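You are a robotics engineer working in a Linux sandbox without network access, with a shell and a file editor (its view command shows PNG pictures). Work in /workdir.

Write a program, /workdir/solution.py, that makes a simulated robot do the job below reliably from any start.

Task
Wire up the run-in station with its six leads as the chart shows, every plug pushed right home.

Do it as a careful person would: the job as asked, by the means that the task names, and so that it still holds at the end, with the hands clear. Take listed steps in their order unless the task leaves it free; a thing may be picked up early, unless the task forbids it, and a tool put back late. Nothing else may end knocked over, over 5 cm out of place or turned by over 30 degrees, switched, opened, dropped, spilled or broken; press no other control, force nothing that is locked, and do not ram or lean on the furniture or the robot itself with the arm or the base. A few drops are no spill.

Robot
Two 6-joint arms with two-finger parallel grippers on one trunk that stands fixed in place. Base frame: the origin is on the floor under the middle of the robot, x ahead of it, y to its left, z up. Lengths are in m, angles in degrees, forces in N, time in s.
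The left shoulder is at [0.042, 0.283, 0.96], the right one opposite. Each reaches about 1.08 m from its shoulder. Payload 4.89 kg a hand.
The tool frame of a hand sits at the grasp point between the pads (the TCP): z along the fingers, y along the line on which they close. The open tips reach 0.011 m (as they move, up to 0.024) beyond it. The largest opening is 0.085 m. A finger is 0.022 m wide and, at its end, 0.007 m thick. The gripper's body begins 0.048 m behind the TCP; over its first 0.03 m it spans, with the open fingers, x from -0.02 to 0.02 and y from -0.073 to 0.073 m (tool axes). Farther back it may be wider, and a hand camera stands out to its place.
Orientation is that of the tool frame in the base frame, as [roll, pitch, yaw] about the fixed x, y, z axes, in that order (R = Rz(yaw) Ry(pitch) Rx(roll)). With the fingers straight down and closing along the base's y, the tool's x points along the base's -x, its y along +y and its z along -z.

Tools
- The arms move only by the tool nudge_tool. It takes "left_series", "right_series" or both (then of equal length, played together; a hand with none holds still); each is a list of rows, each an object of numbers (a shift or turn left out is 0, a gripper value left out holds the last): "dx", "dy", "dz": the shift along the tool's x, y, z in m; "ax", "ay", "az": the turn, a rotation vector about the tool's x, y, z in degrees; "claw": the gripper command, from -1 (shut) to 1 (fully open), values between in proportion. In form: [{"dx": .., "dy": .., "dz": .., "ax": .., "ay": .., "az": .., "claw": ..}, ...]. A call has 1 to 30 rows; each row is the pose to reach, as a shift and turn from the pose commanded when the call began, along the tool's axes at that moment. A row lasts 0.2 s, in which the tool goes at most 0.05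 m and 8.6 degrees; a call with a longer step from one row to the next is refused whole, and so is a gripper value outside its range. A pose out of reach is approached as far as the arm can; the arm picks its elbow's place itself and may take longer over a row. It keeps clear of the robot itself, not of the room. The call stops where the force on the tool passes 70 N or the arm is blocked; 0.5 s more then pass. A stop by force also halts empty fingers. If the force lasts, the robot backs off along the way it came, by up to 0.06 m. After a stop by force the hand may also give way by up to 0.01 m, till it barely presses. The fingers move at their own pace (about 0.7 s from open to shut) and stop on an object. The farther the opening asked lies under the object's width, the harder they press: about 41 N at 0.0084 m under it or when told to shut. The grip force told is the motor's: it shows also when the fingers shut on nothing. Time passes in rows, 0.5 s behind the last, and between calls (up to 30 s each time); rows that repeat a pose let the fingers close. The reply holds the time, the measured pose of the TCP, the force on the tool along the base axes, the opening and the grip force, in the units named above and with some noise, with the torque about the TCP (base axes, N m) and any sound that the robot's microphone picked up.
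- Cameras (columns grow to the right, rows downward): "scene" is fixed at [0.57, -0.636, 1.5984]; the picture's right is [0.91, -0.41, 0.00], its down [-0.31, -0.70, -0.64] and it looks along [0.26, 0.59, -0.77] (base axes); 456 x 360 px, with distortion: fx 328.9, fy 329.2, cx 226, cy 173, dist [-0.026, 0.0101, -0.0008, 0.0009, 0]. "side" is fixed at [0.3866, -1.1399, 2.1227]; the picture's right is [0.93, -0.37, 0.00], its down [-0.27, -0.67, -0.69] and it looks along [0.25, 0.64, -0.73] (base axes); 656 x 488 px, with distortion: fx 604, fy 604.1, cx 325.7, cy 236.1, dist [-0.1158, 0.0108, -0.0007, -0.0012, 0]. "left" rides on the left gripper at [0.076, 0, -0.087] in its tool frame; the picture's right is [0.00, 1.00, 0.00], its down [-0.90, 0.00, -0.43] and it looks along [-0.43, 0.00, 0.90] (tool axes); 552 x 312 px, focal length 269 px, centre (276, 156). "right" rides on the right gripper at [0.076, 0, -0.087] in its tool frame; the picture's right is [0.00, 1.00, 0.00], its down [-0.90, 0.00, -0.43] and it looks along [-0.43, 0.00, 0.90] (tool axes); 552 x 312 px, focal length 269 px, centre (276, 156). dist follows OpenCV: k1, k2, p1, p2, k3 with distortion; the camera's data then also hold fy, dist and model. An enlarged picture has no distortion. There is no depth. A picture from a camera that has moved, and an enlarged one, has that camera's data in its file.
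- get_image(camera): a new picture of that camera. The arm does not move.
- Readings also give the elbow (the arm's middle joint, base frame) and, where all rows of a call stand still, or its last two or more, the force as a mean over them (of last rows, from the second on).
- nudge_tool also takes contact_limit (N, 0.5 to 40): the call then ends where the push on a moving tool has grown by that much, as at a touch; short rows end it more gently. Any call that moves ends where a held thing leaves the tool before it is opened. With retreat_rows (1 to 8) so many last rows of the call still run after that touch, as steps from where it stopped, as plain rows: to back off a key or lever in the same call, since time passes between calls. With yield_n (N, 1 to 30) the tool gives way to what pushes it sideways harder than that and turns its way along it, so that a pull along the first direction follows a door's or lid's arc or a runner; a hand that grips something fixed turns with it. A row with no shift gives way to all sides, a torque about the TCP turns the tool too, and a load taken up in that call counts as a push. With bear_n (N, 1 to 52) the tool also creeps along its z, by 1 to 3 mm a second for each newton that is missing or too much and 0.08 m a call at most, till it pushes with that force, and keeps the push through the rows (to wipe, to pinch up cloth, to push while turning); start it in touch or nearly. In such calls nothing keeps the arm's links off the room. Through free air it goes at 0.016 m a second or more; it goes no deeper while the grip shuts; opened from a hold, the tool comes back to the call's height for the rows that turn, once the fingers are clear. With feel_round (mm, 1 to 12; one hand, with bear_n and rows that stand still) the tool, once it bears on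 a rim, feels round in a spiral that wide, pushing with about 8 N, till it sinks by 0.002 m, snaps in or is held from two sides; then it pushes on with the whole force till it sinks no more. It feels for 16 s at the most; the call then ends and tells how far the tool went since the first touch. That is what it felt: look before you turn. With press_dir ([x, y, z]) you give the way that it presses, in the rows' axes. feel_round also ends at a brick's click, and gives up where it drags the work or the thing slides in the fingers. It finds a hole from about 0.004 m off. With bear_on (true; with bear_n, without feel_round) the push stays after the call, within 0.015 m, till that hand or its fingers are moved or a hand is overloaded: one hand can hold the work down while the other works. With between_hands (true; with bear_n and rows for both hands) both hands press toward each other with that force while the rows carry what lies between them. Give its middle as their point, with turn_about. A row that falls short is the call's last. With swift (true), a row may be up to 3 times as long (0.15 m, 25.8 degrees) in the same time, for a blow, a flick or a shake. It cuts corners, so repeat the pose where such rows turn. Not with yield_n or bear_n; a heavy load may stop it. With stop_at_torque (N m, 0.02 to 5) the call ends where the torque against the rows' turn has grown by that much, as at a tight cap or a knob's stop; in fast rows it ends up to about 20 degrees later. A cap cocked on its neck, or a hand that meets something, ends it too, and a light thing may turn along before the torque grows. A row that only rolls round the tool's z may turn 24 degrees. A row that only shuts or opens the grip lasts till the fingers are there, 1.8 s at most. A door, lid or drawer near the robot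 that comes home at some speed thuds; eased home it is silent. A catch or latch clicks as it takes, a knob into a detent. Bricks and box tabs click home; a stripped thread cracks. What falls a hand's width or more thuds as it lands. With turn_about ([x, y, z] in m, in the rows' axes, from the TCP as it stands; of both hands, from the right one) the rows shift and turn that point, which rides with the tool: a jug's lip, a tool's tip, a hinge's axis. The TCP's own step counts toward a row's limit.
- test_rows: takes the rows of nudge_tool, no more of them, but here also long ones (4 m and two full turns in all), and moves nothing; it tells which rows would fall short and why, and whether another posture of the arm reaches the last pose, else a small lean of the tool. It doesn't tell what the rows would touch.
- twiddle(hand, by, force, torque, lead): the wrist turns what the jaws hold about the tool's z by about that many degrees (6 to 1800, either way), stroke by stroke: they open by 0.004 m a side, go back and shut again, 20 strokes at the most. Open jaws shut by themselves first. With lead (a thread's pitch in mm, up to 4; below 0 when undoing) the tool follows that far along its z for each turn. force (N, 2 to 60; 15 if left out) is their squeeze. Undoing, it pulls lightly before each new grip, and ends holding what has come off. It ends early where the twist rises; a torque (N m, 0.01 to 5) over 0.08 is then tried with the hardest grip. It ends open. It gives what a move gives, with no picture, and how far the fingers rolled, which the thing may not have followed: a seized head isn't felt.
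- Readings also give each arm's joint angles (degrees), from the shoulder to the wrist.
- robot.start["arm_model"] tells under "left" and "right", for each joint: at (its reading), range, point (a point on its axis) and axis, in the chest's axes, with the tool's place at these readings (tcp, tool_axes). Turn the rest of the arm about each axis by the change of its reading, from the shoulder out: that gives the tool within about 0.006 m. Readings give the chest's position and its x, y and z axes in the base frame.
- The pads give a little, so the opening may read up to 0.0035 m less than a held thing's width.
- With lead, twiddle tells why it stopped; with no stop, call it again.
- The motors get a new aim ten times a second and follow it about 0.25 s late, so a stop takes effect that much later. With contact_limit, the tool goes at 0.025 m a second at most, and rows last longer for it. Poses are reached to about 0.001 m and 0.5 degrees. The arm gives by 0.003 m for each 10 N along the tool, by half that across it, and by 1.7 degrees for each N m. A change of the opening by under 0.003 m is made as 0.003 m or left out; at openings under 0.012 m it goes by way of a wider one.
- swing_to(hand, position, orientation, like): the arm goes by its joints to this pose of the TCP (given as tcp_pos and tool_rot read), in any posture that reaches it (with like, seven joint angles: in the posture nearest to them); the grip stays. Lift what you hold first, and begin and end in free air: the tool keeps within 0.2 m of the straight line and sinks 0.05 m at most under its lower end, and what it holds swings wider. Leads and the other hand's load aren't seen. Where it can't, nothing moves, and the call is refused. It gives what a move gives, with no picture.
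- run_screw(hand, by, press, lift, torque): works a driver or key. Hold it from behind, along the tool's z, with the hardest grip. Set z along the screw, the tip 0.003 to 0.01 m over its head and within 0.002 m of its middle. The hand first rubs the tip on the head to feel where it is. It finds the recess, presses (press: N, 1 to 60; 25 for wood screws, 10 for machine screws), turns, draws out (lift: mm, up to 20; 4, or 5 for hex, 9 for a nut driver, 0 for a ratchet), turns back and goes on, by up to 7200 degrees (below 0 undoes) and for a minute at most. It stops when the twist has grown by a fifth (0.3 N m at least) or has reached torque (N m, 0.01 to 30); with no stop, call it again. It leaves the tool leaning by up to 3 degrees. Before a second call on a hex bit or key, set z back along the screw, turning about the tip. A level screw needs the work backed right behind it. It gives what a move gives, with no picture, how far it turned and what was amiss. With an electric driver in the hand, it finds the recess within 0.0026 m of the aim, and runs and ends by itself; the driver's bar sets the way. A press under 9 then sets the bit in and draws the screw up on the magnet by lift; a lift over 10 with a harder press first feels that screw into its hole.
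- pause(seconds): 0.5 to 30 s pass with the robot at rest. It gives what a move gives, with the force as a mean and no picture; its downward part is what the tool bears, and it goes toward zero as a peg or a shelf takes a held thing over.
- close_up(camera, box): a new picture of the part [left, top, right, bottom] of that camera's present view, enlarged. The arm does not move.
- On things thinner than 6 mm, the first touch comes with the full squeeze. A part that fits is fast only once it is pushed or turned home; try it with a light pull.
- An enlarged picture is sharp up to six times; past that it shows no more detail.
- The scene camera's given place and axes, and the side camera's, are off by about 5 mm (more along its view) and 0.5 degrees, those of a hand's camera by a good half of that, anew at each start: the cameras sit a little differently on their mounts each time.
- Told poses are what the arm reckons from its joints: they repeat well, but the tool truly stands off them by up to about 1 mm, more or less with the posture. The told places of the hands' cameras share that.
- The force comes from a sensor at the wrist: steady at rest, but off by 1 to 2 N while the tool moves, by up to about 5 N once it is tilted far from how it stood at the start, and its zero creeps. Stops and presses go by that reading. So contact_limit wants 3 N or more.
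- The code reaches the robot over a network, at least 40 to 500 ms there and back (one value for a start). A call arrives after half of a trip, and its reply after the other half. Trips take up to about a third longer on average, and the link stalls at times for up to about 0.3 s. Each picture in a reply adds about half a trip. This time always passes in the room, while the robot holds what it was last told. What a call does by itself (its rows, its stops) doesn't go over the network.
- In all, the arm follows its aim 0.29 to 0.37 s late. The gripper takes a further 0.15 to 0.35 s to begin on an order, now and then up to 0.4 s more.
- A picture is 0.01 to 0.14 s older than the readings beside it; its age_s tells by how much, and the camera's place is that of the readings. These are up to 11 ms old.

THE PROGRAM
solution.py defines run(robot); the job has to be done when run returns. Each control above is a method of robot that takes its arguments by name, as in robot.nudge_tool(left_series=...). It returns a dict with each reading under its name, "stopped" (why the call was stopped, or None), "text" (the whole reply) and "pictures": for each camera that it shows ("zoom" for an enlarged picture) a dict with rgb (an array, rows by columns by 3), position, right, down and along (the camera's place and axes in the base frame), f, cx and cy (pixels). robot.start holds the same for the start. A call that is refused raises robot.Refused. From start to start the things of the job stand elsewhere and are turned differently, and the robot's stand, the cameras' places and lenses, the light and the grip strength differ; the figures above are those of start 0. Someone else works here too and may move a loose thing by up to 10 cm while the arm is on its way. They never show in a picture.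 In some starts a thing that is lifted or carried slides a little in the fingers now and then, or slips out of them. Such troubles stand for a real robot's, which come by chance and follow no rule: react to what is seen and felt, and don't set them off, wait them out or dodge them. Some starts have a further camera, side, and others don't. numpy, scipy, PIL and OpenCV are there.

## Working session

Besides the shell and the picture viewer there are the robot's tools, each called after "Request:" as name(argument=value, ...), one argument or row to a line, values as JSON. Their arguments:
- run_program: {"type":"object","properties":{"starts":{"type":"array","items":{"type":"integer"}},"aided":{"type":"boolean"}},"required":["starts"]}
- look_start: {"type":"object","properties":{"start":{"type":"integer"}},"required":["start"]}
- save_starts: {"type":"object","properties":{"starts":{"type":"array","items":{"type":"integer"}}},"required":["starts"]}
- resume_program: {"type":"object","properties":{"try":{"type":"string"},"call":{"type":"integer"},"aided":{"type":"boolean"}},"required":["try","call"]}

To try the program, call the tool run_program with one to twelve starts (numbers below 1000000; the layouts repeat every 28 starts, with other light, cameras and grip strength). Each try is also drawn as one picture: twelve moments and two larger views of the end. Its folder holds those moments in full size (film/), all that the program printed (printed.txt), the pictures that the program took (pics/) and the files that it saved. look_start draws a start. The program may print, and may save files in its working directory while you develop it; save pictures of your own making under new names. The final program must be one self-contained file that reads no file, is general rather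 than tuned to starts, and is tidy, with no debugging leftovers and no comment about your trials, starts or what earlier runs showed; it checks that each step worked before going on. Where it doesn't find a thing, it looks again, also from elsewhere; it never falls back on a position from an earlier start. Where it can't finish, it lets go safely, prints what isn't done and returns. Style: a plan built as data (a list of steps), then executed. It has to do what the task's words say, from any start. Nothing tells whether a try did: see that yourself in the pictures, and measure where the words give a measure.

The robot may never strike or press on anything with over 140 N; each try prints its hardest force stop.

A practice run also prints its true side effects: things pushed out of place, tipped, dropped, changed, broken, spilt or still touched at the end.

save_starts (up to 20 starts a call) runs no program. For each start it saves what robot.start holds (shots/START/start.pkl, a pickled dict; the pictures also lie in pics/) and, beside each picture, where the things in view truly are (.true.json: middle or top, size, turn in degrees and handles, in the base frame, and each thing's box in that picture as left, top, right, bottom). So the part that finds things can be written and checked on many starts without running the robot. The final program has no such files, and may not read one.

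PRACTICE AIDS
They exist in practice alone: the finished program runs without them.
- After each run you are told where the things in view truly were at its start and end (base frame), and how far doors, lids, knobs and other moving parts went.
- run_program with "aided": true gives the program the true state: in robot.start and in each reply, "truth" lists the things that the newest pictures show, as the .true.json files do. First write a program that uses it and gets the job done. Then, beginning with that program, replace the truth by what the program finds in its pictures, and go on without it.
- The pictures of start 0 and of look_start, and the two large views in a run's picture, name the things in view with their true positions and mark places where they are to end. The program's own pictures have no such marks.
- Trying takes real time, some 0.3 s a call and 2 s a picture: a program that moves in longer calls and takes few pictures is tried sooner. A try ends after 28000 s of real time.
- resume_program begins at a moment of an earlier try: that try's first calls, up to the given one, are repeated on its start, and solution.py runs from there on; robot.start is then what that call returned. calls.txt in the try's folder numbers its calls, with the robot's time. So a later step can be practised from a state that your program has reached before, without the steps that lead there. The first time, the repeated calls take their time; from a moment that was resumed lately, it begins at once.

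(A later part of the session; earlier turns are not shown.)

```bash
cd /workdir; cat src/1_model.py src/2_station.py
```

```text
"""Wire up the run-in station: six leads, twelve plugs, each pushed right home.

All work is planned in the station's frame: the origin lies on the table under
the middle of the driver's front, x points into the units, y to the left, z up.
A plug's frame lies in the middle of its body, with x toward its tip.
Lengths are in m, angles in degrees, forces in N.
"""
from collections import Counter, namedtuple
from functools import lru_cache
from itertools import islice, product

import cv2
import numpy as np
from scipy.optimize import least_squares
from scipy.spatial.transform import Rotation

MM = 0.001

# ---------------------------------------------------------------- the station

Unit = namedtuple("Unit", "y width depth colour")
Shape = namedtuple("Shape", "length width height tip tip_width tip_height round")
Socket = namedtuple("Socket", "name lead y pale")

UNITS = {
    "POWER UNIT": Unit(0.385, 0.086, 0.130, (50, 50, 52)),
    "READER": Unit(0.285, 0.074, 0.100, (190, 192, 195)),
    "DOCK A": Unit(0.183, 0.090, 0.180, (80, 90, 105)),
    "DRIVER": Unit(0.0, 0.236, 0.090, (85, 95, 110)),
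    "DOCK B": Unit(-0.183, 0.090, 0.180, (80, 90, 105)),
    "LAMP": Unit(-0.280, 0.064, 0.070, (45, 45, 48)),
    "NETWORK": Unit(-0.372, 0.080, 0.070, (215, 210, 195)),
}
# The wiring chart, in the order of the driver's sockets: socket, lead, unit.
CHART = [
    ("POWER", "black", "POWER UNIT"),
    ("SCAN", "white", "READER"),
    ("OUT 1", "blue", "DOCK B"),
    ("OUT 2", "red", "DOCK A"),
    ("LAMP", "green", "LAMP"),
    ("NET", "yellow", "NETWORK"),
]
SHAPES = {
    "black": Shape(0.030, 0.0115, 0.0115, 0.009, 0.0055, 0.0055, True),
    "white": Shape(0.027, 0.016, 0.009, 0.009, 0.012, 0.0045, False),
    "blue": Shape(0.027, 0.021, 0.011, 0.009, 0.014, 0.0045, False),
    "red": Shape(0.027, 0.021, 0.011, 0.009, 0.014, 0.0045, False),
    "green": Shape(0.028, 0.0105, 0.0105, 0.014, 0.0035, 0.0035, True),
    "yellow": Shape(0.025, 0.0145, 0.012, 0.013, 0.0117, 0.008, False),
}
TABLE_HEIGHT = 0.74
UNIT_HEIGHT = 0.066
SOCKET_HEIGHT = 0.034
SOCKET_PITCH = 0.038
RELIEF = 0.010          # the cone between a plug's body and its cable
CABLE = 0.004
LEAD_LENGTH = 0.53      # from the middle of one plug to that of the other
SPAN = 0.43             # how far apart a lead's plugs may be while it stays slack
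BOW = 0.19              # how far behind a plug its cable bows out before it has turned aside
TABLE_EDGE = -0.255
TABLE_END = 0.647
LAMP_TOWER = (0.017, UNITS["LAMP"].y - 0.019, UNIT_HEIGHT), (0.058, UNITS["LAMP"].y + 0.019, 0.160)

DRIVER_SOCKETS = [Socket("DRIVER " + name, lead, (2.5 - i) * SOCKET_PITCH, False)
                  for i, (name, lead, _) in enumerate(CHART)]
UNIT_SOCKETS = [Socket(unit, lead, UNITS[unit].y, min(UNITS[unit].colour) > 128)
                for _, lead, unit in CHART]
SOCKETS = DRIVER_SOCKETS + UNIT_SOCKETS


class Setback(Exception):
    """A step did not work out; the robot looks again and plans anew."""


# ------------------------------------------------------------------- geometry

def frame(position=(0, 0, 0), rotation=None):
    pose = np.eye(4)
    pose[:3, 3] = position
    if rotation is not None:
        pose[:3, :3] = rotation
    return pose


def turn(yaw=0.0, pitch=0.0, roll=0.0):
    return Rotation.from_euler("xyz", [roll, pitch, yaw], degrees=True).as_matrix()


def angles(pose):
    """Yaw, pitch and roll of a pose."""
    return Rotation.from_matrix(pose[:3, :3]).as_euler("xyz", degrees=True)[::-1]


def inverse(pose):
    return frame(-pose[:3, :3].T @ pose[:3, 3], pose[:3, :3].T)


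def transform(pose, points):
    return np.asarray(points, float) @ pose[:3, :3].T + pose[:3, 3]


def shifted(pose, shift):
    return frame(shift) @ pose


def apart(one, other):
    return np.linalg.norm(one[:3, 3] - other[:3, 3])


def levelled(pose):
    return frame(pose[:3, 3], turn(angles(pose)[0]))


def twist(vector):
    """The pose for a shift and a rotation vector in degrees."""
    return frame(vector[:3], Rotation.from_rotvec(vector[3:], degrees=True).as_matrix())


def between(start, goal):
    """Shift and rotation vector that lead from start to goal, in start's axes."""
    step = inverse(start) @ goal
    return np.r_[step[:3, 3], Rotation.from_matrix(step[:3, :3]).as_rotvec(degrees=True)]


def course(start, goal, stride, swing):
    """Evenly spaced poses after start, up to goal."""
    step = between(start, goal)
    count = max(1, int(np.ceil(max(np.linalg.norm(step[:3]) / stride, np.linalg.norm(step[3:]) / swing))))
    return [start @ twist(step * (i + 1) / count) for i in range(count)]


def fingers_down(yaw=0.0, tilt=0.0, lean=0.0):
    """A tool facing along yaw, tilted back toward its camera and leaning to the right."""
    return turn(yaw) @ turn(roll=lean) @ turn(pitch=180 - tilt)


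def ramp(value, low, high):
    return np.clip((value - low) / (high - low), 0, 1)


def mouth(socket):
    return np.array([0, socket.y, SOCKET_HEIGHT])


def seated(socket):
    """The pose of a plug that is home in this socket."""
    return frame(mouth(socket) - [SHAPES[socket.lead].length / 2, 0, 0])


def partner(socket):
    """The socket at the other end of the same lead."""
    return next(other for other in SOCKETS if other.lead == socket.lead and other != socket)


def pointing(socket):
    """The way along y (1 or -1) in which a socket's plug points when its lead lies stretched out."""
    return np.sign(socket.y - partner(socket).y)


def outward(socket):
    """The way along y (1 or -1) in which a socket's lead runs from the driver to its unit."""
    return pointing(socket) * (-1 if socket in DRIVER_SOCKETS else 1)


def prism(front, back, width, height, is_round, taper=1.0):
    """Corner points of a box, cylinder or cone along x."""
    if is_round:
        around = np.linspace(0, 2 * np.pi, 20, endpoint=False)
        ring = np.c_[np.cos(around), np.sin(around)]
    else:
        ring = np.array(list(product((-1, 1), repeat=2)))
    ring = ring * [width / 2, height / 2]
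    return np.vstack([np.c_[np.full(len(ring), x), ring * scale] for x, scale in ((front, 1), (back, taper))])


@lru_cache(None)
def plug_parts(lead):
    """Body, relief and tip of a plug, as convex point sets in its frame."""
    shape = SHAPES[lead]
    half = shape.length / 2
    return (prism(half, -half, shape.width, shape.height, shape.round),
            prism(-half, -half - RELIEF, 0.0075, 0.0075, True, 0.7),
            prism(half + shape.tip, half, shape.tip_width, shape.tip_height, shape.round))


# -------------------------------------------------------------- the hand's body

CAMERA = frame([0.076, 0, -0.087], turn(pitch=-25.55) @ turn(yaw=90))
FOCAL = 269.0
PICTURE = np.array([552, 312])
FULL_GAP = 0.085
PAD_WIDTH = 0.022
PAD_THICKNESS = 0.0065


def fingertip(gap):
    """How far the fingertips stand out beyond the TCP at an opening."""
    return np.sqrt(0.055 ** 2 - (gap / 2 - 0.0075) ** 2) - 0.031


@lru_cache(64)
def hand_surface(gap):
    """Points on the outside of the gripper and its camera, in the tool frame."""
    tip, half = fingertip(gap) / MM, gap / 2 / MM
    elbow_z, elbow_y = -62 - half * 2 / 3, 61 + half * 0.4
    knuckle = half + 28
    # Tapered blocks in mm: z from and to, x from and to, half width at either z.
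    blocks = [(tip, tip - 38, -11, 11, half + 6.5, half + 6.5),
              (tip - 6.5, tip - 39, -7.5, 7.5, half + 12.5, half + 12.5),
              (tip - 37, tip - 46, -13.5, 13.5, half + 13, knuckle),
              (tip - 42, tip - 46, -17.5, 17.5, knuckle - 6, knuckle),
              (tip - 46, elbow_z, -17.5, 17.5, knuckle, elbow_y),
              (elbow_z, -100, -20, 20, elbow_y, 50),
              (-100, -200, -38, 38, 20, 20),
              (-100, -200, -25, 25, 38, 38),
              (-83, -120, -57, -33, 15, 15),
              (-83, -120, 30, 92, 25, 25)]
    points = []
    for z0, z1, x0, x1, y0, y1 in blocks:
        grid = np.stack(np.meshgrid(*(np.linspace(0, 1, int(size / 7) + 2)
                                      for size in (x1 - x0, 2 * max(y0, y1), z0 - z1))), -1).reshape(-1, 3)
        a, b, c = grid[(np.abs(grid - 0.5) > 0.499).any(1)].T
        points.append(np.c_[x0 + a * (x1 - x0), (2 * b - 1) * (y0 + c * (y1 - y0)), z0 + c * (z1 - z0)])
    return np.vstack(points) * MM


def unit_box(unit):
    return (0, unit.y - unit.width / 2, 0), (unit.depth, unit.y + unit.width / 2, UNIT_HEIGHT)


def obstacles(plugged):
    """Boxes (low corner, high corner) for the units, the chart behind them and the plugs that are in."""
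    boxes = [unit_box(unit) for unit in UNITS.values()]
    boxes += [((0.012, y - 0.043, 0), (0.18, y + 0.043, 0.080)) for y in (UNITS["DOCK A"].y, UNITS["DOCK B"].y)]
    boxes.append(LAMP_TOWER)
    boxes.append(((0.15, -0.7, 0), (0.6, 0.7, 0.30)))
    for socket in plugged:
        shape = SHAPES[socket.lead]
        size = np.array([shape.length, shape.width / 2, shape.height / 2])
        boxes.append((mouth(socket) - size, mouth(socket) + size * [0, 1, 1]))
        boxes.append((mouth(socket) - [shape.length + 0.02, 0.003, 0.005], mouth(socket) + [0, 0.003, 0.003]))
    return np.array(boxes, float)


def clearance(pose, gap, boxes, most=0.03):
    """The least distance between the hand and the boxes (below zero where they overlap)."""
    points = transform(pose, hand_surface(round(float(gap), 3)))
    least = most
    near = ((boxes[:, 0] < points.max(0) + most) & (boxes[:, 1] > points.min(0) - most)).all(1)
    for low, high in boxes[near]:
        out = np.maximum(low - points, points - high)
        least = min(least, (np.linalg.norm(np.maximum(out, 0), axis=1) + np.minimum(out.max(1), 0)).min())
    return least


def lowest(pose, gap):
    """The height of the hand's lowest point."""
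    return (hand_surface(round(float(gap), 3)) @ pose[2, :3]).min() + pose[2, 3]


def spare_reach(side, pose):
    """How much farther an arm could stretch with its tool at this pose of the base frame."""
    sign = 1 if side == "left" else -1
    axis = pose[:3, 2]
    wrist = pose[:3, 3] - 0.2421 * axis - [0.06, 0.42 * sign, 0.96]
    radius = np.hypot(*wrist[:2])
    if radius < 0.25:
        return -1.0
    bearing = np.arctan2(wrist[1], wrist[0]) + sign * np.arcsin(0.1333 / radius)
    normal = np.array([-np.sin(bearing), np.cos(bearing), 0])
    link = np.cross(normal, axis)
    link /= -np.linalg.norm(link)
    if abs(np.degrees(np.arctan2(link @ pose[:3, 1], -link @ pose[:3, 0]))) > 168:
        return -1.0
    return 0.817 - np.linalg.norm(wrist + sign * 0.1333 * normal - 0.0997 * link)


# -------------------------------------------------------------------- pictures

class View:
    """A picture with the pose of its camera (axes: right, down, along)."""

    def __init__(self, picture):
        self.rgb = np.ascontiguousarray(picture["rgb"], np.uint8)
        self.focal = picture["f"]
        self.centre = np.array([picture["cx"], picture["cy"]]) - 0.5
        axes = np.array([picture["right"], picture["down"], picture["along"]]).T
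        self.told = frame(picture["position"], Rotation.from_matrix(axes).as_matrix())
        self.pose = self.told
        self.tool = self.gap = self.tone = self.maps = None

    def project(self, points):
        local = transform(inverse(self.pose), points)
        return self.centre + self.focal * local[..., :2] / np.maximum(local[..., 2:], MM)

    def shows(self, point, margin=0):
        pixel = self.project(point)
        return bool(np.all(pixel > margin) and np.all(pixel < np.array(self.rgb.shape[1::-1]) - margin))

    def flatten(self, sheet, image=None):
        """Resample the picture (or an image of its size) onto a sheet; what is not seen is zero."""
        rotation, position = self.pose[:3, :3], self.pose[:3, 3]
        lens = np.array([[self.focal, 0, self.centre[0]], [0, self.focal, self.centre[1]], [0, 0, 1]])
        warp = lens @ rotation.T @ np.c_[sheet.across, sheet.down, sheet.origin - position]
        return cv2.warpPerspective(self.rgb if image is None else image, warp, sheet.size,
                                   flags=cv2.INTER_LINEAR | cv2.WARP_INVERSE_MAP)


class Sheet:
    """A grid of pixels on a plane in space, about a middle point."""

    def __init__(self, middle, across, down, extent, step):
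        self.step = step
        self.size = tuple(2 * int(round(side / 2 / step)) + 1 for side in extent)
        self.across, self.down = np.multiply(across, step), np.multiply(down, step)
        self.origin = np.asarray(middle) - self.across * (self.size[0] // 2) - self.down * (self.size[1] // 2)

    def point(self, column, row):
        return self.origin + np.multiply.outer(column, self.across) + np.multiply.outer(row, self.down)

    def points(self):
        return self.point(*np.meshgrid(np.arange(self.size[0]), np.arange(self.size[1])))

    def pixel(self, points):
        return (np.asarray(points) - self.origin) @ np.c_[self.across, self.down] / self.step ** 2


def level_sheet(middle, extent, step, yaw=0.0):
    """A level sheet as the robot would see it from above: rows run toward the robot."""
    axes = turn(yaw)
    return Sheet(middle, -axes[:, 1], -axes[:, 0], extent, step)


def fill(image, pixels, value):
    """Paint the convex hull of some pixel positions."""
    hull = cv2.convexHull(np.int32(np.round(np.clip(pixels, -20000, 20000) * 16)))
    cv2.fillConvexPoly(image, hull, value, cv2.LINE_8, 4)


def blur(image, sigma):
    return cv2.GaussianBlur(image, (0, 0), sigma)


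def best_match(image, template):
    """Score and place (column, row) of the template's middle where it fits the image best."""
    scores = cv2.matchTemplate(image, template, cv2.TM_CCOEFF_NORMED)
    row, column = np.unravel_index(scores.argmax(), scores.shape)
    place = np.array([column, row], float) + (np.array(template.shape[1::-1]) - 1) / 2
    if not (0 < row < scores.shape[0] - 1 and 0 < column < scores.shape[1] - 1):
        return 0.0, place
    for axis, (a, b, c) in enumerate((scores[row, column - 1:column + 2], scores[row - 1:row + 2, column])):
        place[axis] += 0.5 * (a - c) / min(a - 2 * b + c, -1e-9)
    return float(scores[row, column]), place


# ------------------------------------------------ the station and its sockets

def station_picture(sheet, camera):
    """How the row of units looks from a camera's place, flattened at the height of their tops."""
    image = np.full(sheet.size[::-1] + (3,), (185, 158, 122), np.uint8)

    def top(y, width, near, far):
        return np.array(list(product((near, far), (y - width / 2, y + width / 2), (UNIT_HEIGHT,))))

    for unit in UNITS.values():
        foot = camera + (top(unit.y, unit.width, 0, unit.depth) * [1, 1, 0] - camera) * (1 - UNIT_HEIGHT / camera[2])
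        outline = np.vstack([foot, top(unit.y, unit.width, 0, unit.depth)])
        fill(image, sheet.pixel(outline), tuple(0.7 * c for c in unit.colour))
    for unit in UNITS.values():
        fill(image, sheet.pixel(top(unit.y, unit.width, 0, unit.depth)), unit.colour)
    fill(image, sheet.pixel(top(UNITS["READER"].y, 0.056, 0.037, 0.092)), (105, 45, 45))
    for dock in ("DOCK A", "DOCK B"):
        fill(image, sheet.pixel(top(UNITS[dock].y, 0.074, 0.018, 0.178)), (25, 25, 30))
    return image


def tones(image):
    """Brightness and warmth of an image, with the unseen parts made neutral."""
    logs = np.log(image.astype(np.float32) + 20)
    both = np.dstack([logs.mean(-1), 2 * (logs[..., 0] - logs[..., 2])])
    seen = cv2.erode(image.max(-1), np.ones((3, 3))) > 0
    if seen.any():
        both[~seen] = both[seen].mean(0)
    return blur(both, 1)


def find_station(view, bearing):
    """Score and rough pose of the station in a picture from high above (base frame)."""
    def search(middle, extent, step, yaws, camera):
        model = level_sheet([0.06, 0, UNIT_HEIGHT], (0.92, 0.24), step)
        template = tones(station_picture(model, camera))
        results = []
        for yaw in yaws:
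            sheet = level_sheet(middle, extent, step, yaw)
            score, place = best_match(tones(view.flatten(sheet)), template)
            results.append((score, frame(sheet.point(*place), turn(yaw)) @ frame([-0.06, 0, -UNIT_HEIGHT])))
        return max(results, key=lambda result: result[0])

    ahead = turn(bearing) @ [0.85, 0, TABLE_HEIGHT + UNIT_HEIGHT]
    _, pose = search(ahead, (1.9, 0.9), 0.006, bearing + np.arange(-36, 37, 3), np.array([-0.27, 0, 0.6]))
    return search(transform(pose, [0.06, 0, UNIT_HEIGHT]), (1.0, 0.32), 0.002,
                  angles(pose)[0] + np.arange(-3, 3.1, 0.5), transform(inverse(pose), view.pose[:3, 3]))


@lru_cache(None)
def socket_template(socket, step):
    """A socket shows as a dark plate in a thin metal rim."""
    shape = SHAPES[socket.lead]
    half = np.array([shape.tip_width, shape.tip_height]) / 2 + 0.00085
    sheet = Sheet(np.zeros(3), [1, 0, 0], [0, 1, 0], 2 * half + 0.004, step)
    offsets = np.abs(sheet.points()[..., :2])
    out = np.linalg.norm(offsets, axis=-1) - half[0] if shape.round else (offsets - half).max(-1)
    shades = [0.15, 0.65, 0.65, 1] if socket.pale else [0.15, 1, 1, 0.35]
    return blur(np.interp(out / MM, [-0.4, -0.2, 0.2, 0.4], shades).astype(np.float32), 0.25 * MM / step)


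def find_socket(view, socket, span):
    """Where a socket shows on the plane of the fronts, within span of its place; else None."""
    step = 0.2 * MM
    template = socket_template(socket, step)
    sheet = Sheet(mouth(socket), [0, -1, 0], [0, 0, -1], np.array(template.shape[::-1]) * step + 2 * span, step)
    score, place = best_match(view.flatten(sheet).mean(-1, dtype=np.float32), template)
    point = sheet.point(*place)
    return point if score > 0.68 and view.shows(point, 10) else None


def find_pads(view):
    """The upper ends of the open pads' grey sides: (place in the tool frame, pixel) for each one found."""
    step = 0.25 * MM
    template = np.zeros((72, 38), np.float32)
    template[16:, 8:30] = 1
    marks = []
    for sign in (-1, 1):
        mark = np.array([PAD_WIDTH / 2, sign * 0.0465, -0.0227])
        sheet = Sheet(mark, [0, 1, 0], [0, 0, 1], (0.034, 0.050), step)
        score, place = best_match(view.flatten(sheet).mean(-1, dtype=np.float32), blur(template, 1.5))
        if score > 0.7:
            marks.append((mark, view.project(sheet.point(*place))))
    return marks


def adjust(station, sightings, pads):
    """Fit the station's pose and the camera's error on its mount to sightings (view, point, pixel).

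    Returns both, and how far each sighting of a socket is left off.
    """
    def solution(x):
        return station @ twist(np.r_[x[:3], 0, 0, x[3]]), twist(x[4:])

    def miss(view, local, pixel):
        return local[:2] - (pixel - view.centre) / view.focal * local[2]

    def misses(x):
        pose, mount = solution(x)
        return np.array([miss(view, transform(inverse(view.told @ mount) @ pose, point), pixel)
                         for view, point, pixel in sightings]
                        + [miss(view, transform(inverse(CAMERA @ mount), point), pixel)
                           for view, point, pixel in pads])

    def residuals(x):
        return np.r_[misses(x).ravel() / 0.0003, x / [0.03, 0.03, 0.01, 3, 0.003, 0.003, 0.007, 0.3, 0.3, 0.3]]

    x = least_squares(residuals, np.zeros(10), loss="soft_l1", x_scale=np.repeat([MM, 0.1, MM, 0.1], [3, 1, 3, 3])).x
    return (*solution(x), np.linalg.norm(misses(x)[:len(sightings)], axis=1))
```

```bash
cd /workdir; cat src/3_plugs.py src/4_hands.py src/5_setup.py
```

```text
# ----------------------------------------------------------- leads and plugs

Plug = namedtuple("Plug", "lead pose")
PLAIN = ("black", "white")      # leads whose colour is also that of metal, lettering or the units
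LIKE_COLOURED = {"black": ("POWER UNIT", "LAMP"), "white": ("READER", "NETWORK")}


def support_of(plug):
    """The height of what a plug lies on: the table or a unit."""
    return UNIT_HEIGHT if plug.pose[2, 3] > UNIT_HEIGHT - 0.005 else 0.0


def on_edge(plug):
    return abs(plug.pose[2, 1]) > 0.7


def girth(plug):
    """A plug's width and height as it lies: flat, rolled or on its edge."""
    body = plug_parts(plug.lead)[0] * [0, 1, 1] @ (inverse(levelled(plug.pose)) @ plug.pose)[:3, :3].T
    return 2 * body[:, 1].max(), 2 * body[:, 2].max()


def laid(lead, place, heading, roll, support):
    """A plug that lies on a support."""
    plug = Plug(lead, frame([*place[:2], support], turn(heading, 0, roll)))
    return plug._replace(pose=shifted(plug.pose, [0, 0, girth(plug)[1] / 2]))


def log_colours(view):
    """Brightness, red over green and green over blue, on a log scale."""
    logs = np.log(blur(view.rgb.astype(np.float32), 0.6) + 8)
    return np.dstack([logs.mean(-1), logs[..., 0] - logs[..., 1], logs[..., 1] - logs[..., 2]])


def painted(view, solids, grow=0):
    """Which pixels of a view show any of these convex point sets."""
    mask = np.zeros(view.rgb.shape[:2], np.uint8)
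    for points in solids:
        if transform(inverse(view.pose), points)[:, 2].min() > 0.01:
            fill(mask, view.project(points), 1)
    return cv2.dilate(mask, np.ones((2 * grow + 1,) * 2, np.uint8)) > 0


def corners(low, high):
    return np.array(list(product(*zip(low, high))), float)


def finger_mask(view):
    tip, half = fingertip(view.gap), view.gap / 2
    blocks = [((-0.011, half, tip - 0.038), (0.011, half + 0.007, tip)),
              ((-0.008, half, tip - 0.050), (0.008, half + 0.013, tip - 0.006)),
              ((-0.018, half, -0.07), (0.018, half + 0.032, tip - 0.038))]
    return painted(view, [transform(view.tool, corners(*block) * [1, sign, 1])
                          for block in blocks for sign in (-1, 1)], 2)


def unit_mask(view, floor=0.0):
    """Pixels that show the units, from some height up."""
    return painted(view, [np.maximum(corners(*box), [-1, -1, floor]) for box in obstacles(())[:-1]], 1)


def within_table(x, y):
    """How far places lie inside the table's front edge and ends."""
    return np.minimum(x - TABLE_EDGE, TABLE_END - np.abs(y))


def table_places(view):
    """For every pixel, the x and y at which its ray comes down to the table's height."""
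    rows, columns = np.indices(view.rgb.shape[:2])
    rays = np.dstack([columns - view.centre[0], rows - view.centre[1], np.full(rows.shape, view.focal)])
    rays = rays @ view.pose[:3, :3].T
    return [view.pose[axis, 3] - rays[..., axis] * view.pose[2, 3] / np.minimum(rays[..., 2], -1) for axis in (0, 1)]


def table_mask(view):
    """Pixels that look down on the strip of table in front of the units."""
    x, y = table_places(view)
    return (within_table(x, y) > 0.005) & (x < -0.005) & ~finger_mask(view)


def table_tone(view):
    """The table's colour in this view, or None if too little of it shows."""
    mask = table_mask(view)
    return np.median(log_colours(view)[mask], 0) if mask.mean() > 0.2 else None


def lead_maps(view):
    """For each lead, how well every pixel fits its colour (0 to 1), judged against the table's."""
    if view.maps is None:
        light, red, yellow = np.moveaxis(log_colours(view) - view.tone, -1, 0).astype(np.float32)
        bare = (table_mask(view) & (np.abs(red) < 0.06) & (np.abs(yellow) < 0.09)).astype(np.float32)
        around = [cv2.resize(blur(cv2.resize(image, None, fx=1 / 6, fy=1 / 6, interpolation=cv2.INTER_AREA), 5),
                             bare.shape[::-1]) for image in (light * bare, bare)]
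        overall = np.median(light[bare > 0]) if bare.mean() > 0.02 else 0
        light = light - (around[0] + 0.03 * overall) / (around[1] + 0.03)
        maps = {"red": ramp(red, 0.22, 0.55),
                "green": ramp(0.7 * yellow - red, 0.28, 0.7) * ramp(-red, 0.12, 0.28),
                "blue": ramp(-yellow, 0.35, 0.6) * ramp(-red, 0.15, 0.3),
                "yellow": ramp(yellow, 0.28, 0.7) * ramp(red, -0.3, -0.15)}
        plain = 1 - ramp(np.max(list(maps.values()), 0), 0, 0.3)
        grey = -0.45 * red - 0.9 * yellow
        maps["white"] = plain * ramp(grey, 0.06, 0.15) * ramp(light, -0.3, -0.1)
        maps["black"] = plain * ramp(grey, 0.02, 0.12) * ramp(-light, 0.25, 0.55)
        for lead in PLAIN:
            maps[lead] *= within_table(*table_places(view)) > 0
        maps["grey"] = plain * np.maximum(ramp(grey, 0.06, 0.15), ramp(-light, 0.7, 1.1))
        view.maps = maps
    return view.maps


def loose_map(view, lead, plugged, support=0.0):
    """A lead's colour map, blank where no loose lead at the height of a support can show."""
    inserted = [transform(seated(socket), part) for socket in plugged for part in plug_parts(socket.lead)]
    hidden = finger_mask(view) | painted(view, inserted, 2)
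    if support:
        alike = [corners(*unit_box(UNITS[name])) for name in LIKE_COLOURED.get(lead, ())]
        hidden |= painted(view, [corners(*LAMP_TOWER)] + alike, 2)
    else:
        hidden |= unit_mask(view, 0 if lead in PLAIN else 0.016)
    return np.where(hidden, 0, lead_maps(view)[lead]).astype(np.float32)


def sample(image, pixels):
    pixels = np.clip(np.rint(pixels).astype(int), 0, np.array(image.shape[1::-1]) - 1)
    return image[pixels[..., 1], pixels[..., 0]]


def plug_likeness(image, sheet, places, lead, heading, roll):
    """How much a lead's colour map looks like a plug, flat or on edge, at each of some places."""
    shape = SHAPES[lead]
    half, side = shape.length / 2, (shape.height if roll else shape.width) / 2
    nose = half + (shape.tip if lead in PLAIN else 0)

    def zone(back, front, inner, outer):
        grid = np.stack(np.meshgrid(np.linspace(back, front, 6), (-1, 1), np.linspace(inner, outer, 3), indexing="ij"))
        points = np.stack([grid[0], grid[1] * grid[2], 0 * grid[0]], -1) @ turn(heading).T
        return sample(image, places[:, None, None, None] + sheet.pixel(sheet.origin + points))

    body = zone(2 * MM - half, half - 2 * MM, 0.55 * side, side - 1.3 * MM).min(2).mean((1, 2))
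    cable = zone(-half - 0.022, -half - 3 * MM, 0, 2 * MM).max((2, 3)).mean(1)
    flanks = zone(-half, half, side + 3 * MM, side + 5 * MM).mean((1, 2, 3))
    shoulders = zone(-half - 0.014, -half - 4 * MM, 5 * MM, 7 * MM).mean((1, 2, 3))
    ahead = zone(nose + 4 * MM, nose + 0.014, 1.5 * MM, 7.5 * MM).max((2, 3)).mean(1)
    return body * (0.6 + 0.4 * cable) - 0.5 * flanks - 0.4 * shoulders - 0.4 * ahead - (0.2 if roll else 0)


def spot_plugs(view, lead, plugged, support, middle, extent):
    """Plugs of one colour that lie at the height of a support: (score, Plug), best first."""
    sheet = level_sheet([*middle[:2], support + 0.6 * SHAPES[lead].height], np.add(extent, 0.09), MM)
    image = view.flatten(sheet, loose_map(view, lead, plugged, support))
    places = np.argwhere(cv2.blur(image, (8, 8))[45:-45, 45:-45] > 0.66)[:, ::-1] + 45
    places = places[places.sum(1) % 2 == 0]
    if not len(places):
        return []
    places = places[np.linspace(0, len(places) - 1, min(len(places), 1500)).astype(int)]
    stances = list(product(np.arange(-180, 180, 7.5), (0,) if SHAPES[lead].round else (0, 90)))
    scores = np.array([plug_likeness(image, sheet, places, lead, *stance) for stance in stances])
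    best, found = scores.max(0), []
    while best.max() > 0.25 and len(found) < 4:
        index = best.argmax()
        plug = laid(lead, sheet.point(*places[index]), *stances[scores[:, index].argmax()], support)
        found.append((float(best[index]), plug))
        best[np.linalg.norm(places - places[index], axis=1) < 24] = 0
    return found


def outside(outline, pixels):
    """How far pixels lie outside the convex hull of an outline (below zero inside)."""
    hull = outline[cv2.convexHull(outline.astype(np.float32), returnPoints=False)[:, 0]]
    edges = np.roll(hull, -1, 0) - hull
    normals = edges[:, ::-1] * [1, -1] / (np.linalg.norm(edges, axis=1, keepdims=True) + 1e-9)
    return (pixels @ normals.T - (hull * normals).sum(1)).max(1)


class Outline:
    """Compares the outline of a plug that is "loose", "held" or "seated" with the pixels of its colour in one view.

    The metal tip is left out, except for a black or white plug in the fingers' shade:
    that one is told from the table behind it by being grey, as its tip is.
    A seated plug's front is left out too, since the unit mirrors it.
    """

    def __init__(self, view, plug, softness, state):
        self.view, self.softness = view, softness
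        self.scale = view.focal / transform(inverse(view.pose), plug.pose[:3, 3])[2]
        shape, (body, relief, tip) = SHAPES[plug.lead], plug_parts(plug.lead)
        rounding = 0.9 * MM if shape.round else 1.8 * MM
        self.parts = [(body * (1 - rounding / np.abs(body).max(0)), rounding), (relief, 0)]
        maps, plain = lead_maps(view), plug.lead in PLAIN
        shown = maps[plug.lead]
        weight = 1 - np.max([maps[lead] for lead in SHAPES if lead not in PLAIN + (plug.lead,)], 0)
        if plain and state == "held":
            shown = maps["grey"]
            self.parts.append((tip, 0))
        else:
            from_behind = transform(inverse(plug.pose), view.pose[:3, 3])[0] < -0.03
            weight *= 1 - np.max([maps[lead] for lead in PLAIN if lead != plug.lead], 0)
            weight[painted(view, [transform(plug.pose, tip)], int(self.scale * MM))] = from_behind and not plain
        unseen = finger_mask(view)
        if state == "seated":
            front = prism(0.04, shape.length / 2 - 0.006, shape.width + 0.012, shape.height, False)
            unseen |= painted(view, [transform(plug.pose, front)])
        elif plain and (state == "held" or support_of(plug) == 0):
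            unseen |= unit_mask(view)
        weight[unseen] = 0
        inner = painted(view, [transform(plug.pose, body)]) & ~unseen
        self.cover = shown[inner].mean() if inner.any() else 0.0
        stride = max(1, int(self.scale * softness / 2))
        pixels = np.argwhere(np.ones(weight.shape, bool)[::stride, ::stride])[:, ::-1] * stride
        pixels = pixels[np.linalg.norm(pixels - view.project(plug.pose[:3, 3]), axis=1) < 0.032 * self.scale]
        pixels = pixels[np.abs(self.distance(plug.pose, pixels)) < 2.5 * softness]
        cable = transform(plug.pose, prism(-shape.length / 2 - RELIEF, -0.05, 0.007, 0.007, True, 2))
        weight[painted(view, [cable])] = 0
        self.pixels = pixels
        self.weight = sample(weight, pixels) * stride / self.scale / MM / np.sqrt(softness / MM)
        sigma = 0.45 * softness * self.scale
        self.seen = sample(blur(shown * weight, sigma) / (blur(weight, sigma) + 1e-3), pixels)

    def distance(self, pose, pixels):
        return np.min([outside(self.view.project(transform(pose, part)), pixels) / self.scale - rounding
                       for part, rounding in self.parts], 0)

    def residuals(self, pose, bleed):
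        inside = 0.5 - 0.5 * np.tanh(1.7 * (self.distance(pose, self.pixels) - bleed) / self.softness)
        return self.weight * (inside - self.seen)


def fit_plug(views, plug, doubt, state="loose"):
    """Refine a plug's pose by its outline in some views.

    doubt gives how far off each of its six coordinates may be. Returns the plug and the misfit (0 to 1).
    """
    x, doubt = np.zeros(7), np.r_[doubt, 0.4 * MM]
    for softness in (2.5 * MM, 1.2 * MM, 0.6 * MM):
        start = plug._replace(pose=plug.pose @ twist((x * doubt)[:6]))
        outlines = [Outline(view, start, softness, state) for view in views]

        def residuals(x):
            *change, bleed = x * doubt
            return np.concatenate([o.residuals(plug.pose @ twist(np.array(change)), bleed) for o in outlines] + [x])

        result = least_squares(residuals, x, ftol=1e-3, max_nfev=10)
        x = result.x
    weight = sum(outline.weight @ outline.weight for outline in outlines)
    misfit = np.sqrt((result.fun[:-7] @ result.fun[:-7] + 1) / (weight + 1))
    shows = max(outline.cover for outline in outlines) > 0.3
    return plug._replace(pose=plug.pose @ twist((x * doubt)[:6])), float(misfit) if shows else 1.0


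# ------------------------------------------------------------------- the robot

def aimed_at(point, yaw, tilt, elevation, distance):
    """The tool pose from which the hand's camera sees a point from this far and this high."""
    rotation = fingers_down(yaw, tilt)
    eye = np.asarray(point) - distance * turn(yaw, elevation)[:, 0]
    return frame(eye - rotation @ CAMERA[:3, 3], rotation)


class Hand:
    """One arm with its gripper and camera. Its poses and forces are in the station's frame."""

    def __init__(self, cell, side):
        self.cell, self.side = cell, side
        self.sign = 1 if side == "left" else -1
        self.station = np.eye(4)
        self.mount = np.eye(4)
        self.tones = []
        self.parked = False
        self.holding = None         # the lead between the fingers

    def reading(self, name):
        return self.cell.reply[f"{self.side}_{name}"]

    @property
    def pose(self):
        return inverse(self.station) @ frame(self.reading("tcp_pos"), turn(*self.reading("tool_rot")[::-1]))

    @property
    def force(self):
        return np.array(self.reading("ft_force")) @ self.station[:3, :3]

    @property
    def gap(self):
        return self.reading("finger_gap")

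    def spare(self, pose):
        return spare_reach(self.side, self.station @ pose)

    def nudge(self, poses, gap=None, **options):
        """Run through poses, one a row. Returns why the robot stopped early, if it did."""
        self.parked = False
        for first in range(0, len(poses), 30):
            start = self.pose if first == 0 else poses[first - 1]
            rows = [dict(zip(("dx", "dy", "dz", "ax", "ay", "az"), between(start, pose).tolist()))
                    for pose in poses[first:first + 30]]
            if gap is not None:
                for row in rows:
                    row["claw"] = float(np.clip(2 * gap / FULL_GAP - 1, -1, 1))
            stopped = self.cell.call("nudge_tool", **{self.side + "_series": rows}, **options)["stopped"]
            if stopped:
                return stopped
        return None

    def move(self, *goals, stride=0.045, settle=1, **options):
        poses = [self.pose]
        for goal in goals:
            poses += course(poses[-1], goal, stride, 8)
        return self.nudge(poses[1:] + poses[-1:] * settle, **options)

    def shift(self, shift, **options):
        return self.move(shifted(self.pose, shift), **options)

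    def set_gap(self, gap):
        self.nudge([self.pose] * 4, gap=gap)

    def route(self, goal, gap):
        """Waypoints of a way to goal that keeps clear of the station and above the leads; None if there is none."""
        start, boxes = self.pose, obstacles(self.cell.plugged)
        margin = min(0.012, clearance(start, gap, boxes), clearance(goal, gap, boxes)) - 2 * MM
        floor = min(0.09, lowest(start, gap), lowest(goal, gap)) - 6 * MM
        spare = min(0.005, self.spare(start), self.spare(goal)) - 2 * MM

        def raised(pose, height, back):
            return shifted(pose, [min(0, back - pose[0, 3]), 0, max(0, height - pose[2, 3])])

        routes = [[goal]]
        for height, back in ((0.12, 1), (0.12, -0.10), (0.16, 1), (0.24, 1), (0.16, -0.12), (0.28, -0.18)):
            routes.append([raised(start, height, 1), raised(start, height, back),
                           raised(goal, height, back), raised(goal, height, 1), goal])
        for ahead, yaw, route in product((0, 0.12), (0, 90, -90), routes[1:]):
            middle = frame((route[1][:3, 3] + route[2][:3, 3]) / 2 + [ahead, 0, 0], fingers_down(yaw, 10))
            routes.append(route[:2] + [middle] + route[2:])
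        for route in routes:
            legs = [(a, b) for a, b in zip([start] + route, route) if not np.allclose(a, b)]
            poses = [pose for a, b in legs for pose in course(a, b, 0.015, 6)]
            if (all(self.spare(pose) > spare and lowest(pose, gap) > floor for pose in poses)
                    and all(clearance(pose, gap, boxes, 0.012) > margin for pose in poses)):
                return [b for _, b in legs] or [goal]
        return None

    def way_to(self, goal, gap):
        route = self.route(goal, gap)
        if route is None:
            raise Setback(f"there is no free way for the {self.side} hand")
        return route

    def travel(self, goal, gap=None, **options):
        self.cell.make_room(self)
        stopped = self.move(*self.way_to(goal, max(self.gap, gap or 0)), gap=gap, **options)
        if stopped or not self.is_at(goal):
            raise Setback(f"the {self.side} hand did not arrive")

    def is_at(self, goal):
        left = between(self.pose, goal)
        return np.linalg.norm(left[:3]) < 0.012 and np.linalg.norm(left[3:]) < 4

    def park(self):
        if not self.parked:
            rest = inverse(self.station) @ frame([0.48, 0.5 * self.sign, 1.14], fingers_down())
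            self.move(*(self.way_to(rest, self.gap) if self.cell.located else [rest]), settle=0)
            self.parked = True

    def picture(self, point=None, zoom=1.0):
        """A picture from the hand's camera, enlarged about a point if one is given."""
        if point is None:
            view = View(self.cell.call("get_image", camera=self.side)["pictures"][self.side])
        else:
            local = transform(inverse(self.pose @ CAMERA @ self.mount), point)
            half = PICTURE / 2 / zoom
            middle = np.clip(PICTURE / 2 + FOCAL * local[:2] / local[2], half, PICTURE - half)
            box = np.clip(np.r_[middle - half, middle + half], 0, np.tile(PICTURE, 2))
            view = View(self.cell.call("close_up", camera=self.side, box=box.tolist())["pictures"]["zoom"])
        view.pose = inverse(self.station) @ view.told @ self.mount
        view.tool, view.gap = inverse(self.station) @ view.told @ inverse(CAMERA), self.gap
        if self.cell.located:
            tone = table_tone(view)
            self.tones += [] if tone is None else [tone]
            view.tone = np.median(self.tones, 0) if tone is None and self.tones else tone
        return view


class Cell:
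    """The robot and what it knows of the job."""

    def __init__(self, robot):
        self.robot = robot
        self.reply = dict(robot.start)
        self.snaps = 0
        self.both = [Hand(self, "left"), Hand(self, "right")]
        self.hands = []
        self.located = False
        self.wing = 0               # the side of the driver (1 or -1) that the lead in work runs to
        self.loose = {}             # for a vacant socket, its plug as last seen
        self.hauled = set()         # sockets by whose plug a lead has been drawn outward
        self.plugged = set()
        self.pressed = set()        # sockets whose plug has snapped in or has had the hardest push
        self.doubtful = set()       # sockets whose plug has to be looked at
        self.proud = set()          # sockets whose plug will not go right home
        self.idle = 0
        self.tries = Counter()
        self.failures = []          # (lead, kind of try, place), so as to try elsewhere next

    def call(self, tool, **arguments):
        try:
            reply = getattr(self.robot, tool)(**arguments)
        except self.robot.Refused as refusal:
            raise Setback(f"{tool} was refused: {refusal}") from refusal
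        self.reply.update(reply)
        heard = " ".join(line for line in reply["text"].splitlines() if line.startswith("heard"))
        self.snaps += heard.count("snap")
        if "pop" in heard:
            self.doubtful |= self.plugged
        return reply

    def vacate(self, socket):
        for sockets in (self.plugged, self.pressed, self.doubtful, self.proud):
            sockets.discard(socket)

    def tried(self, lead, kind, pose, radius):
        return sum(old[:2] == (lead, kind) and apart(old[2], pose) < radius for old in self.failures)

    def make_room(self, hand):
        for other in self.both:
            if other is not hand:
                other.park()

    def able(self, poses):
        """The hands that reach all these poses: first the one on the side of the work, else the one that is out."""
        return sorted((hand for hand in self.hands if all(hand.spare(pose) > 0.008 for pose in poses)),
                      key=lambda hand: (hand.sign == -self.wing, hand.parked))

    def look(self, point, stances, zoom):
        """Picture a point from the first stance (yaw, tilt, elevation, distance) that a hand can take."""
        boxes = obstacles(self.plugged)
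        for stance in stances:
            pose = aimed_at(point, *stance)
            for hand in self.able([pose]):
                if clearance(pose, FULL_GAP, boxes) > 0.015 and hand.route(pose, FULL_GAP):
                    hand.travel(pose, gap=FULL_GAP)
                    return hand.picture(point, zoom)
        return None


# ------------------------------------------------------------- getting set up

# From where to look for the station: hand, place of the TCP (base frame), bearing.
LOOKOUTS = [(0, (0.64, 0.12), 0), (1, (0.64, -0.12), 0), (1, (0.45, -0.42), -45), (0, (0.45, 0.42), 45),
            (1, (0.50, -0.15), -15), (0, (0.50, 0.15), 15), (1, (0.15, -0.75), -85), (0, (0.15, 0.75), 85)]
# Views of the sockets for the left hand (mirrored for the right): y, yaw, tilt, elevation, distance.
SOCKET_VIEWS = [(0, 0, 35, 35, 0.25), (0, -25, 35, 35, 0.26), (0, 15, 20, 50, 0.24),
                (0.15, 0, 15, 40, 0.22), (0.31, 0, 35, 35, 0.27), (-0.28, -25, 35, 35, 0.27)]


def calibrate(hand):
    """Fit the station's pose, as this arm reckons it, to the sockets. Returns whether that worked."""
    views, pads = [], []
    for y, yaw, *stance in SOCKET_VIEWS:
        point = [0, y * hand.sign, SOCKET_HEIGHT]
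        pose = aimed_at(point, yaw * hand.sign, *stance)
        if hand.spare(pose) < 0.01:
            continue
        hand.travel(pose, gap=FULL_GAP)
        views.append(hand.picture(point, 2))
        if len(pads) < 2:
            own = hand.picture(transform(pose, [0.011, 0, -0.012]), 1.35)
            own.pose = CAMERA
            pads = [(own, point, pixel) for point, pixel in find_pads(own)]
        for span in (0.017, 0.005):
            sightings = []
            for view in views:
                view.pose = inverse(hand.station) @ view.told @ hand.mount
                found = [(socket, find_socket(view, socket, span)) for socket in SOCKETS if view.shows(mouth(socket))]
                sightings += [(view, mouth(socket), view.project(at)) for socket, at in found if at is not None]
            if len(sightings) < 3:
                return False
            hand.station, hand.mount, misses = adjust(hand.station, sightings, pads)
    return len(views) >= 3 and np.sum(misses < MM) >= 10


def locate_station(cell):
    """Find the station from high above, then by its sockets with every hand that reaches it."""
    for index, place, bearing in LOOKOUTS:
        scout = cell.both[index]
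        cell.make_room(scout)
        cell.located = False
        for hand in cell.both:
            hand.station = np.eye(4)
        scout.move(frame([*place, 1.26], fingers_down(bearing, 7)), gap=FULL_GAP)
        score, station = find_station(scout.picture(), bearing)
        if score < 0.55:
            continue
        cell.located = True
        for hand in (scout, cell.both[1 - index]):
            hand.station = station
            if calibrate(hand):
                cell.hands.append(hand)
                station = hand.station
        if cell.hands:
            return
    raise Setback("the station was not found")
```

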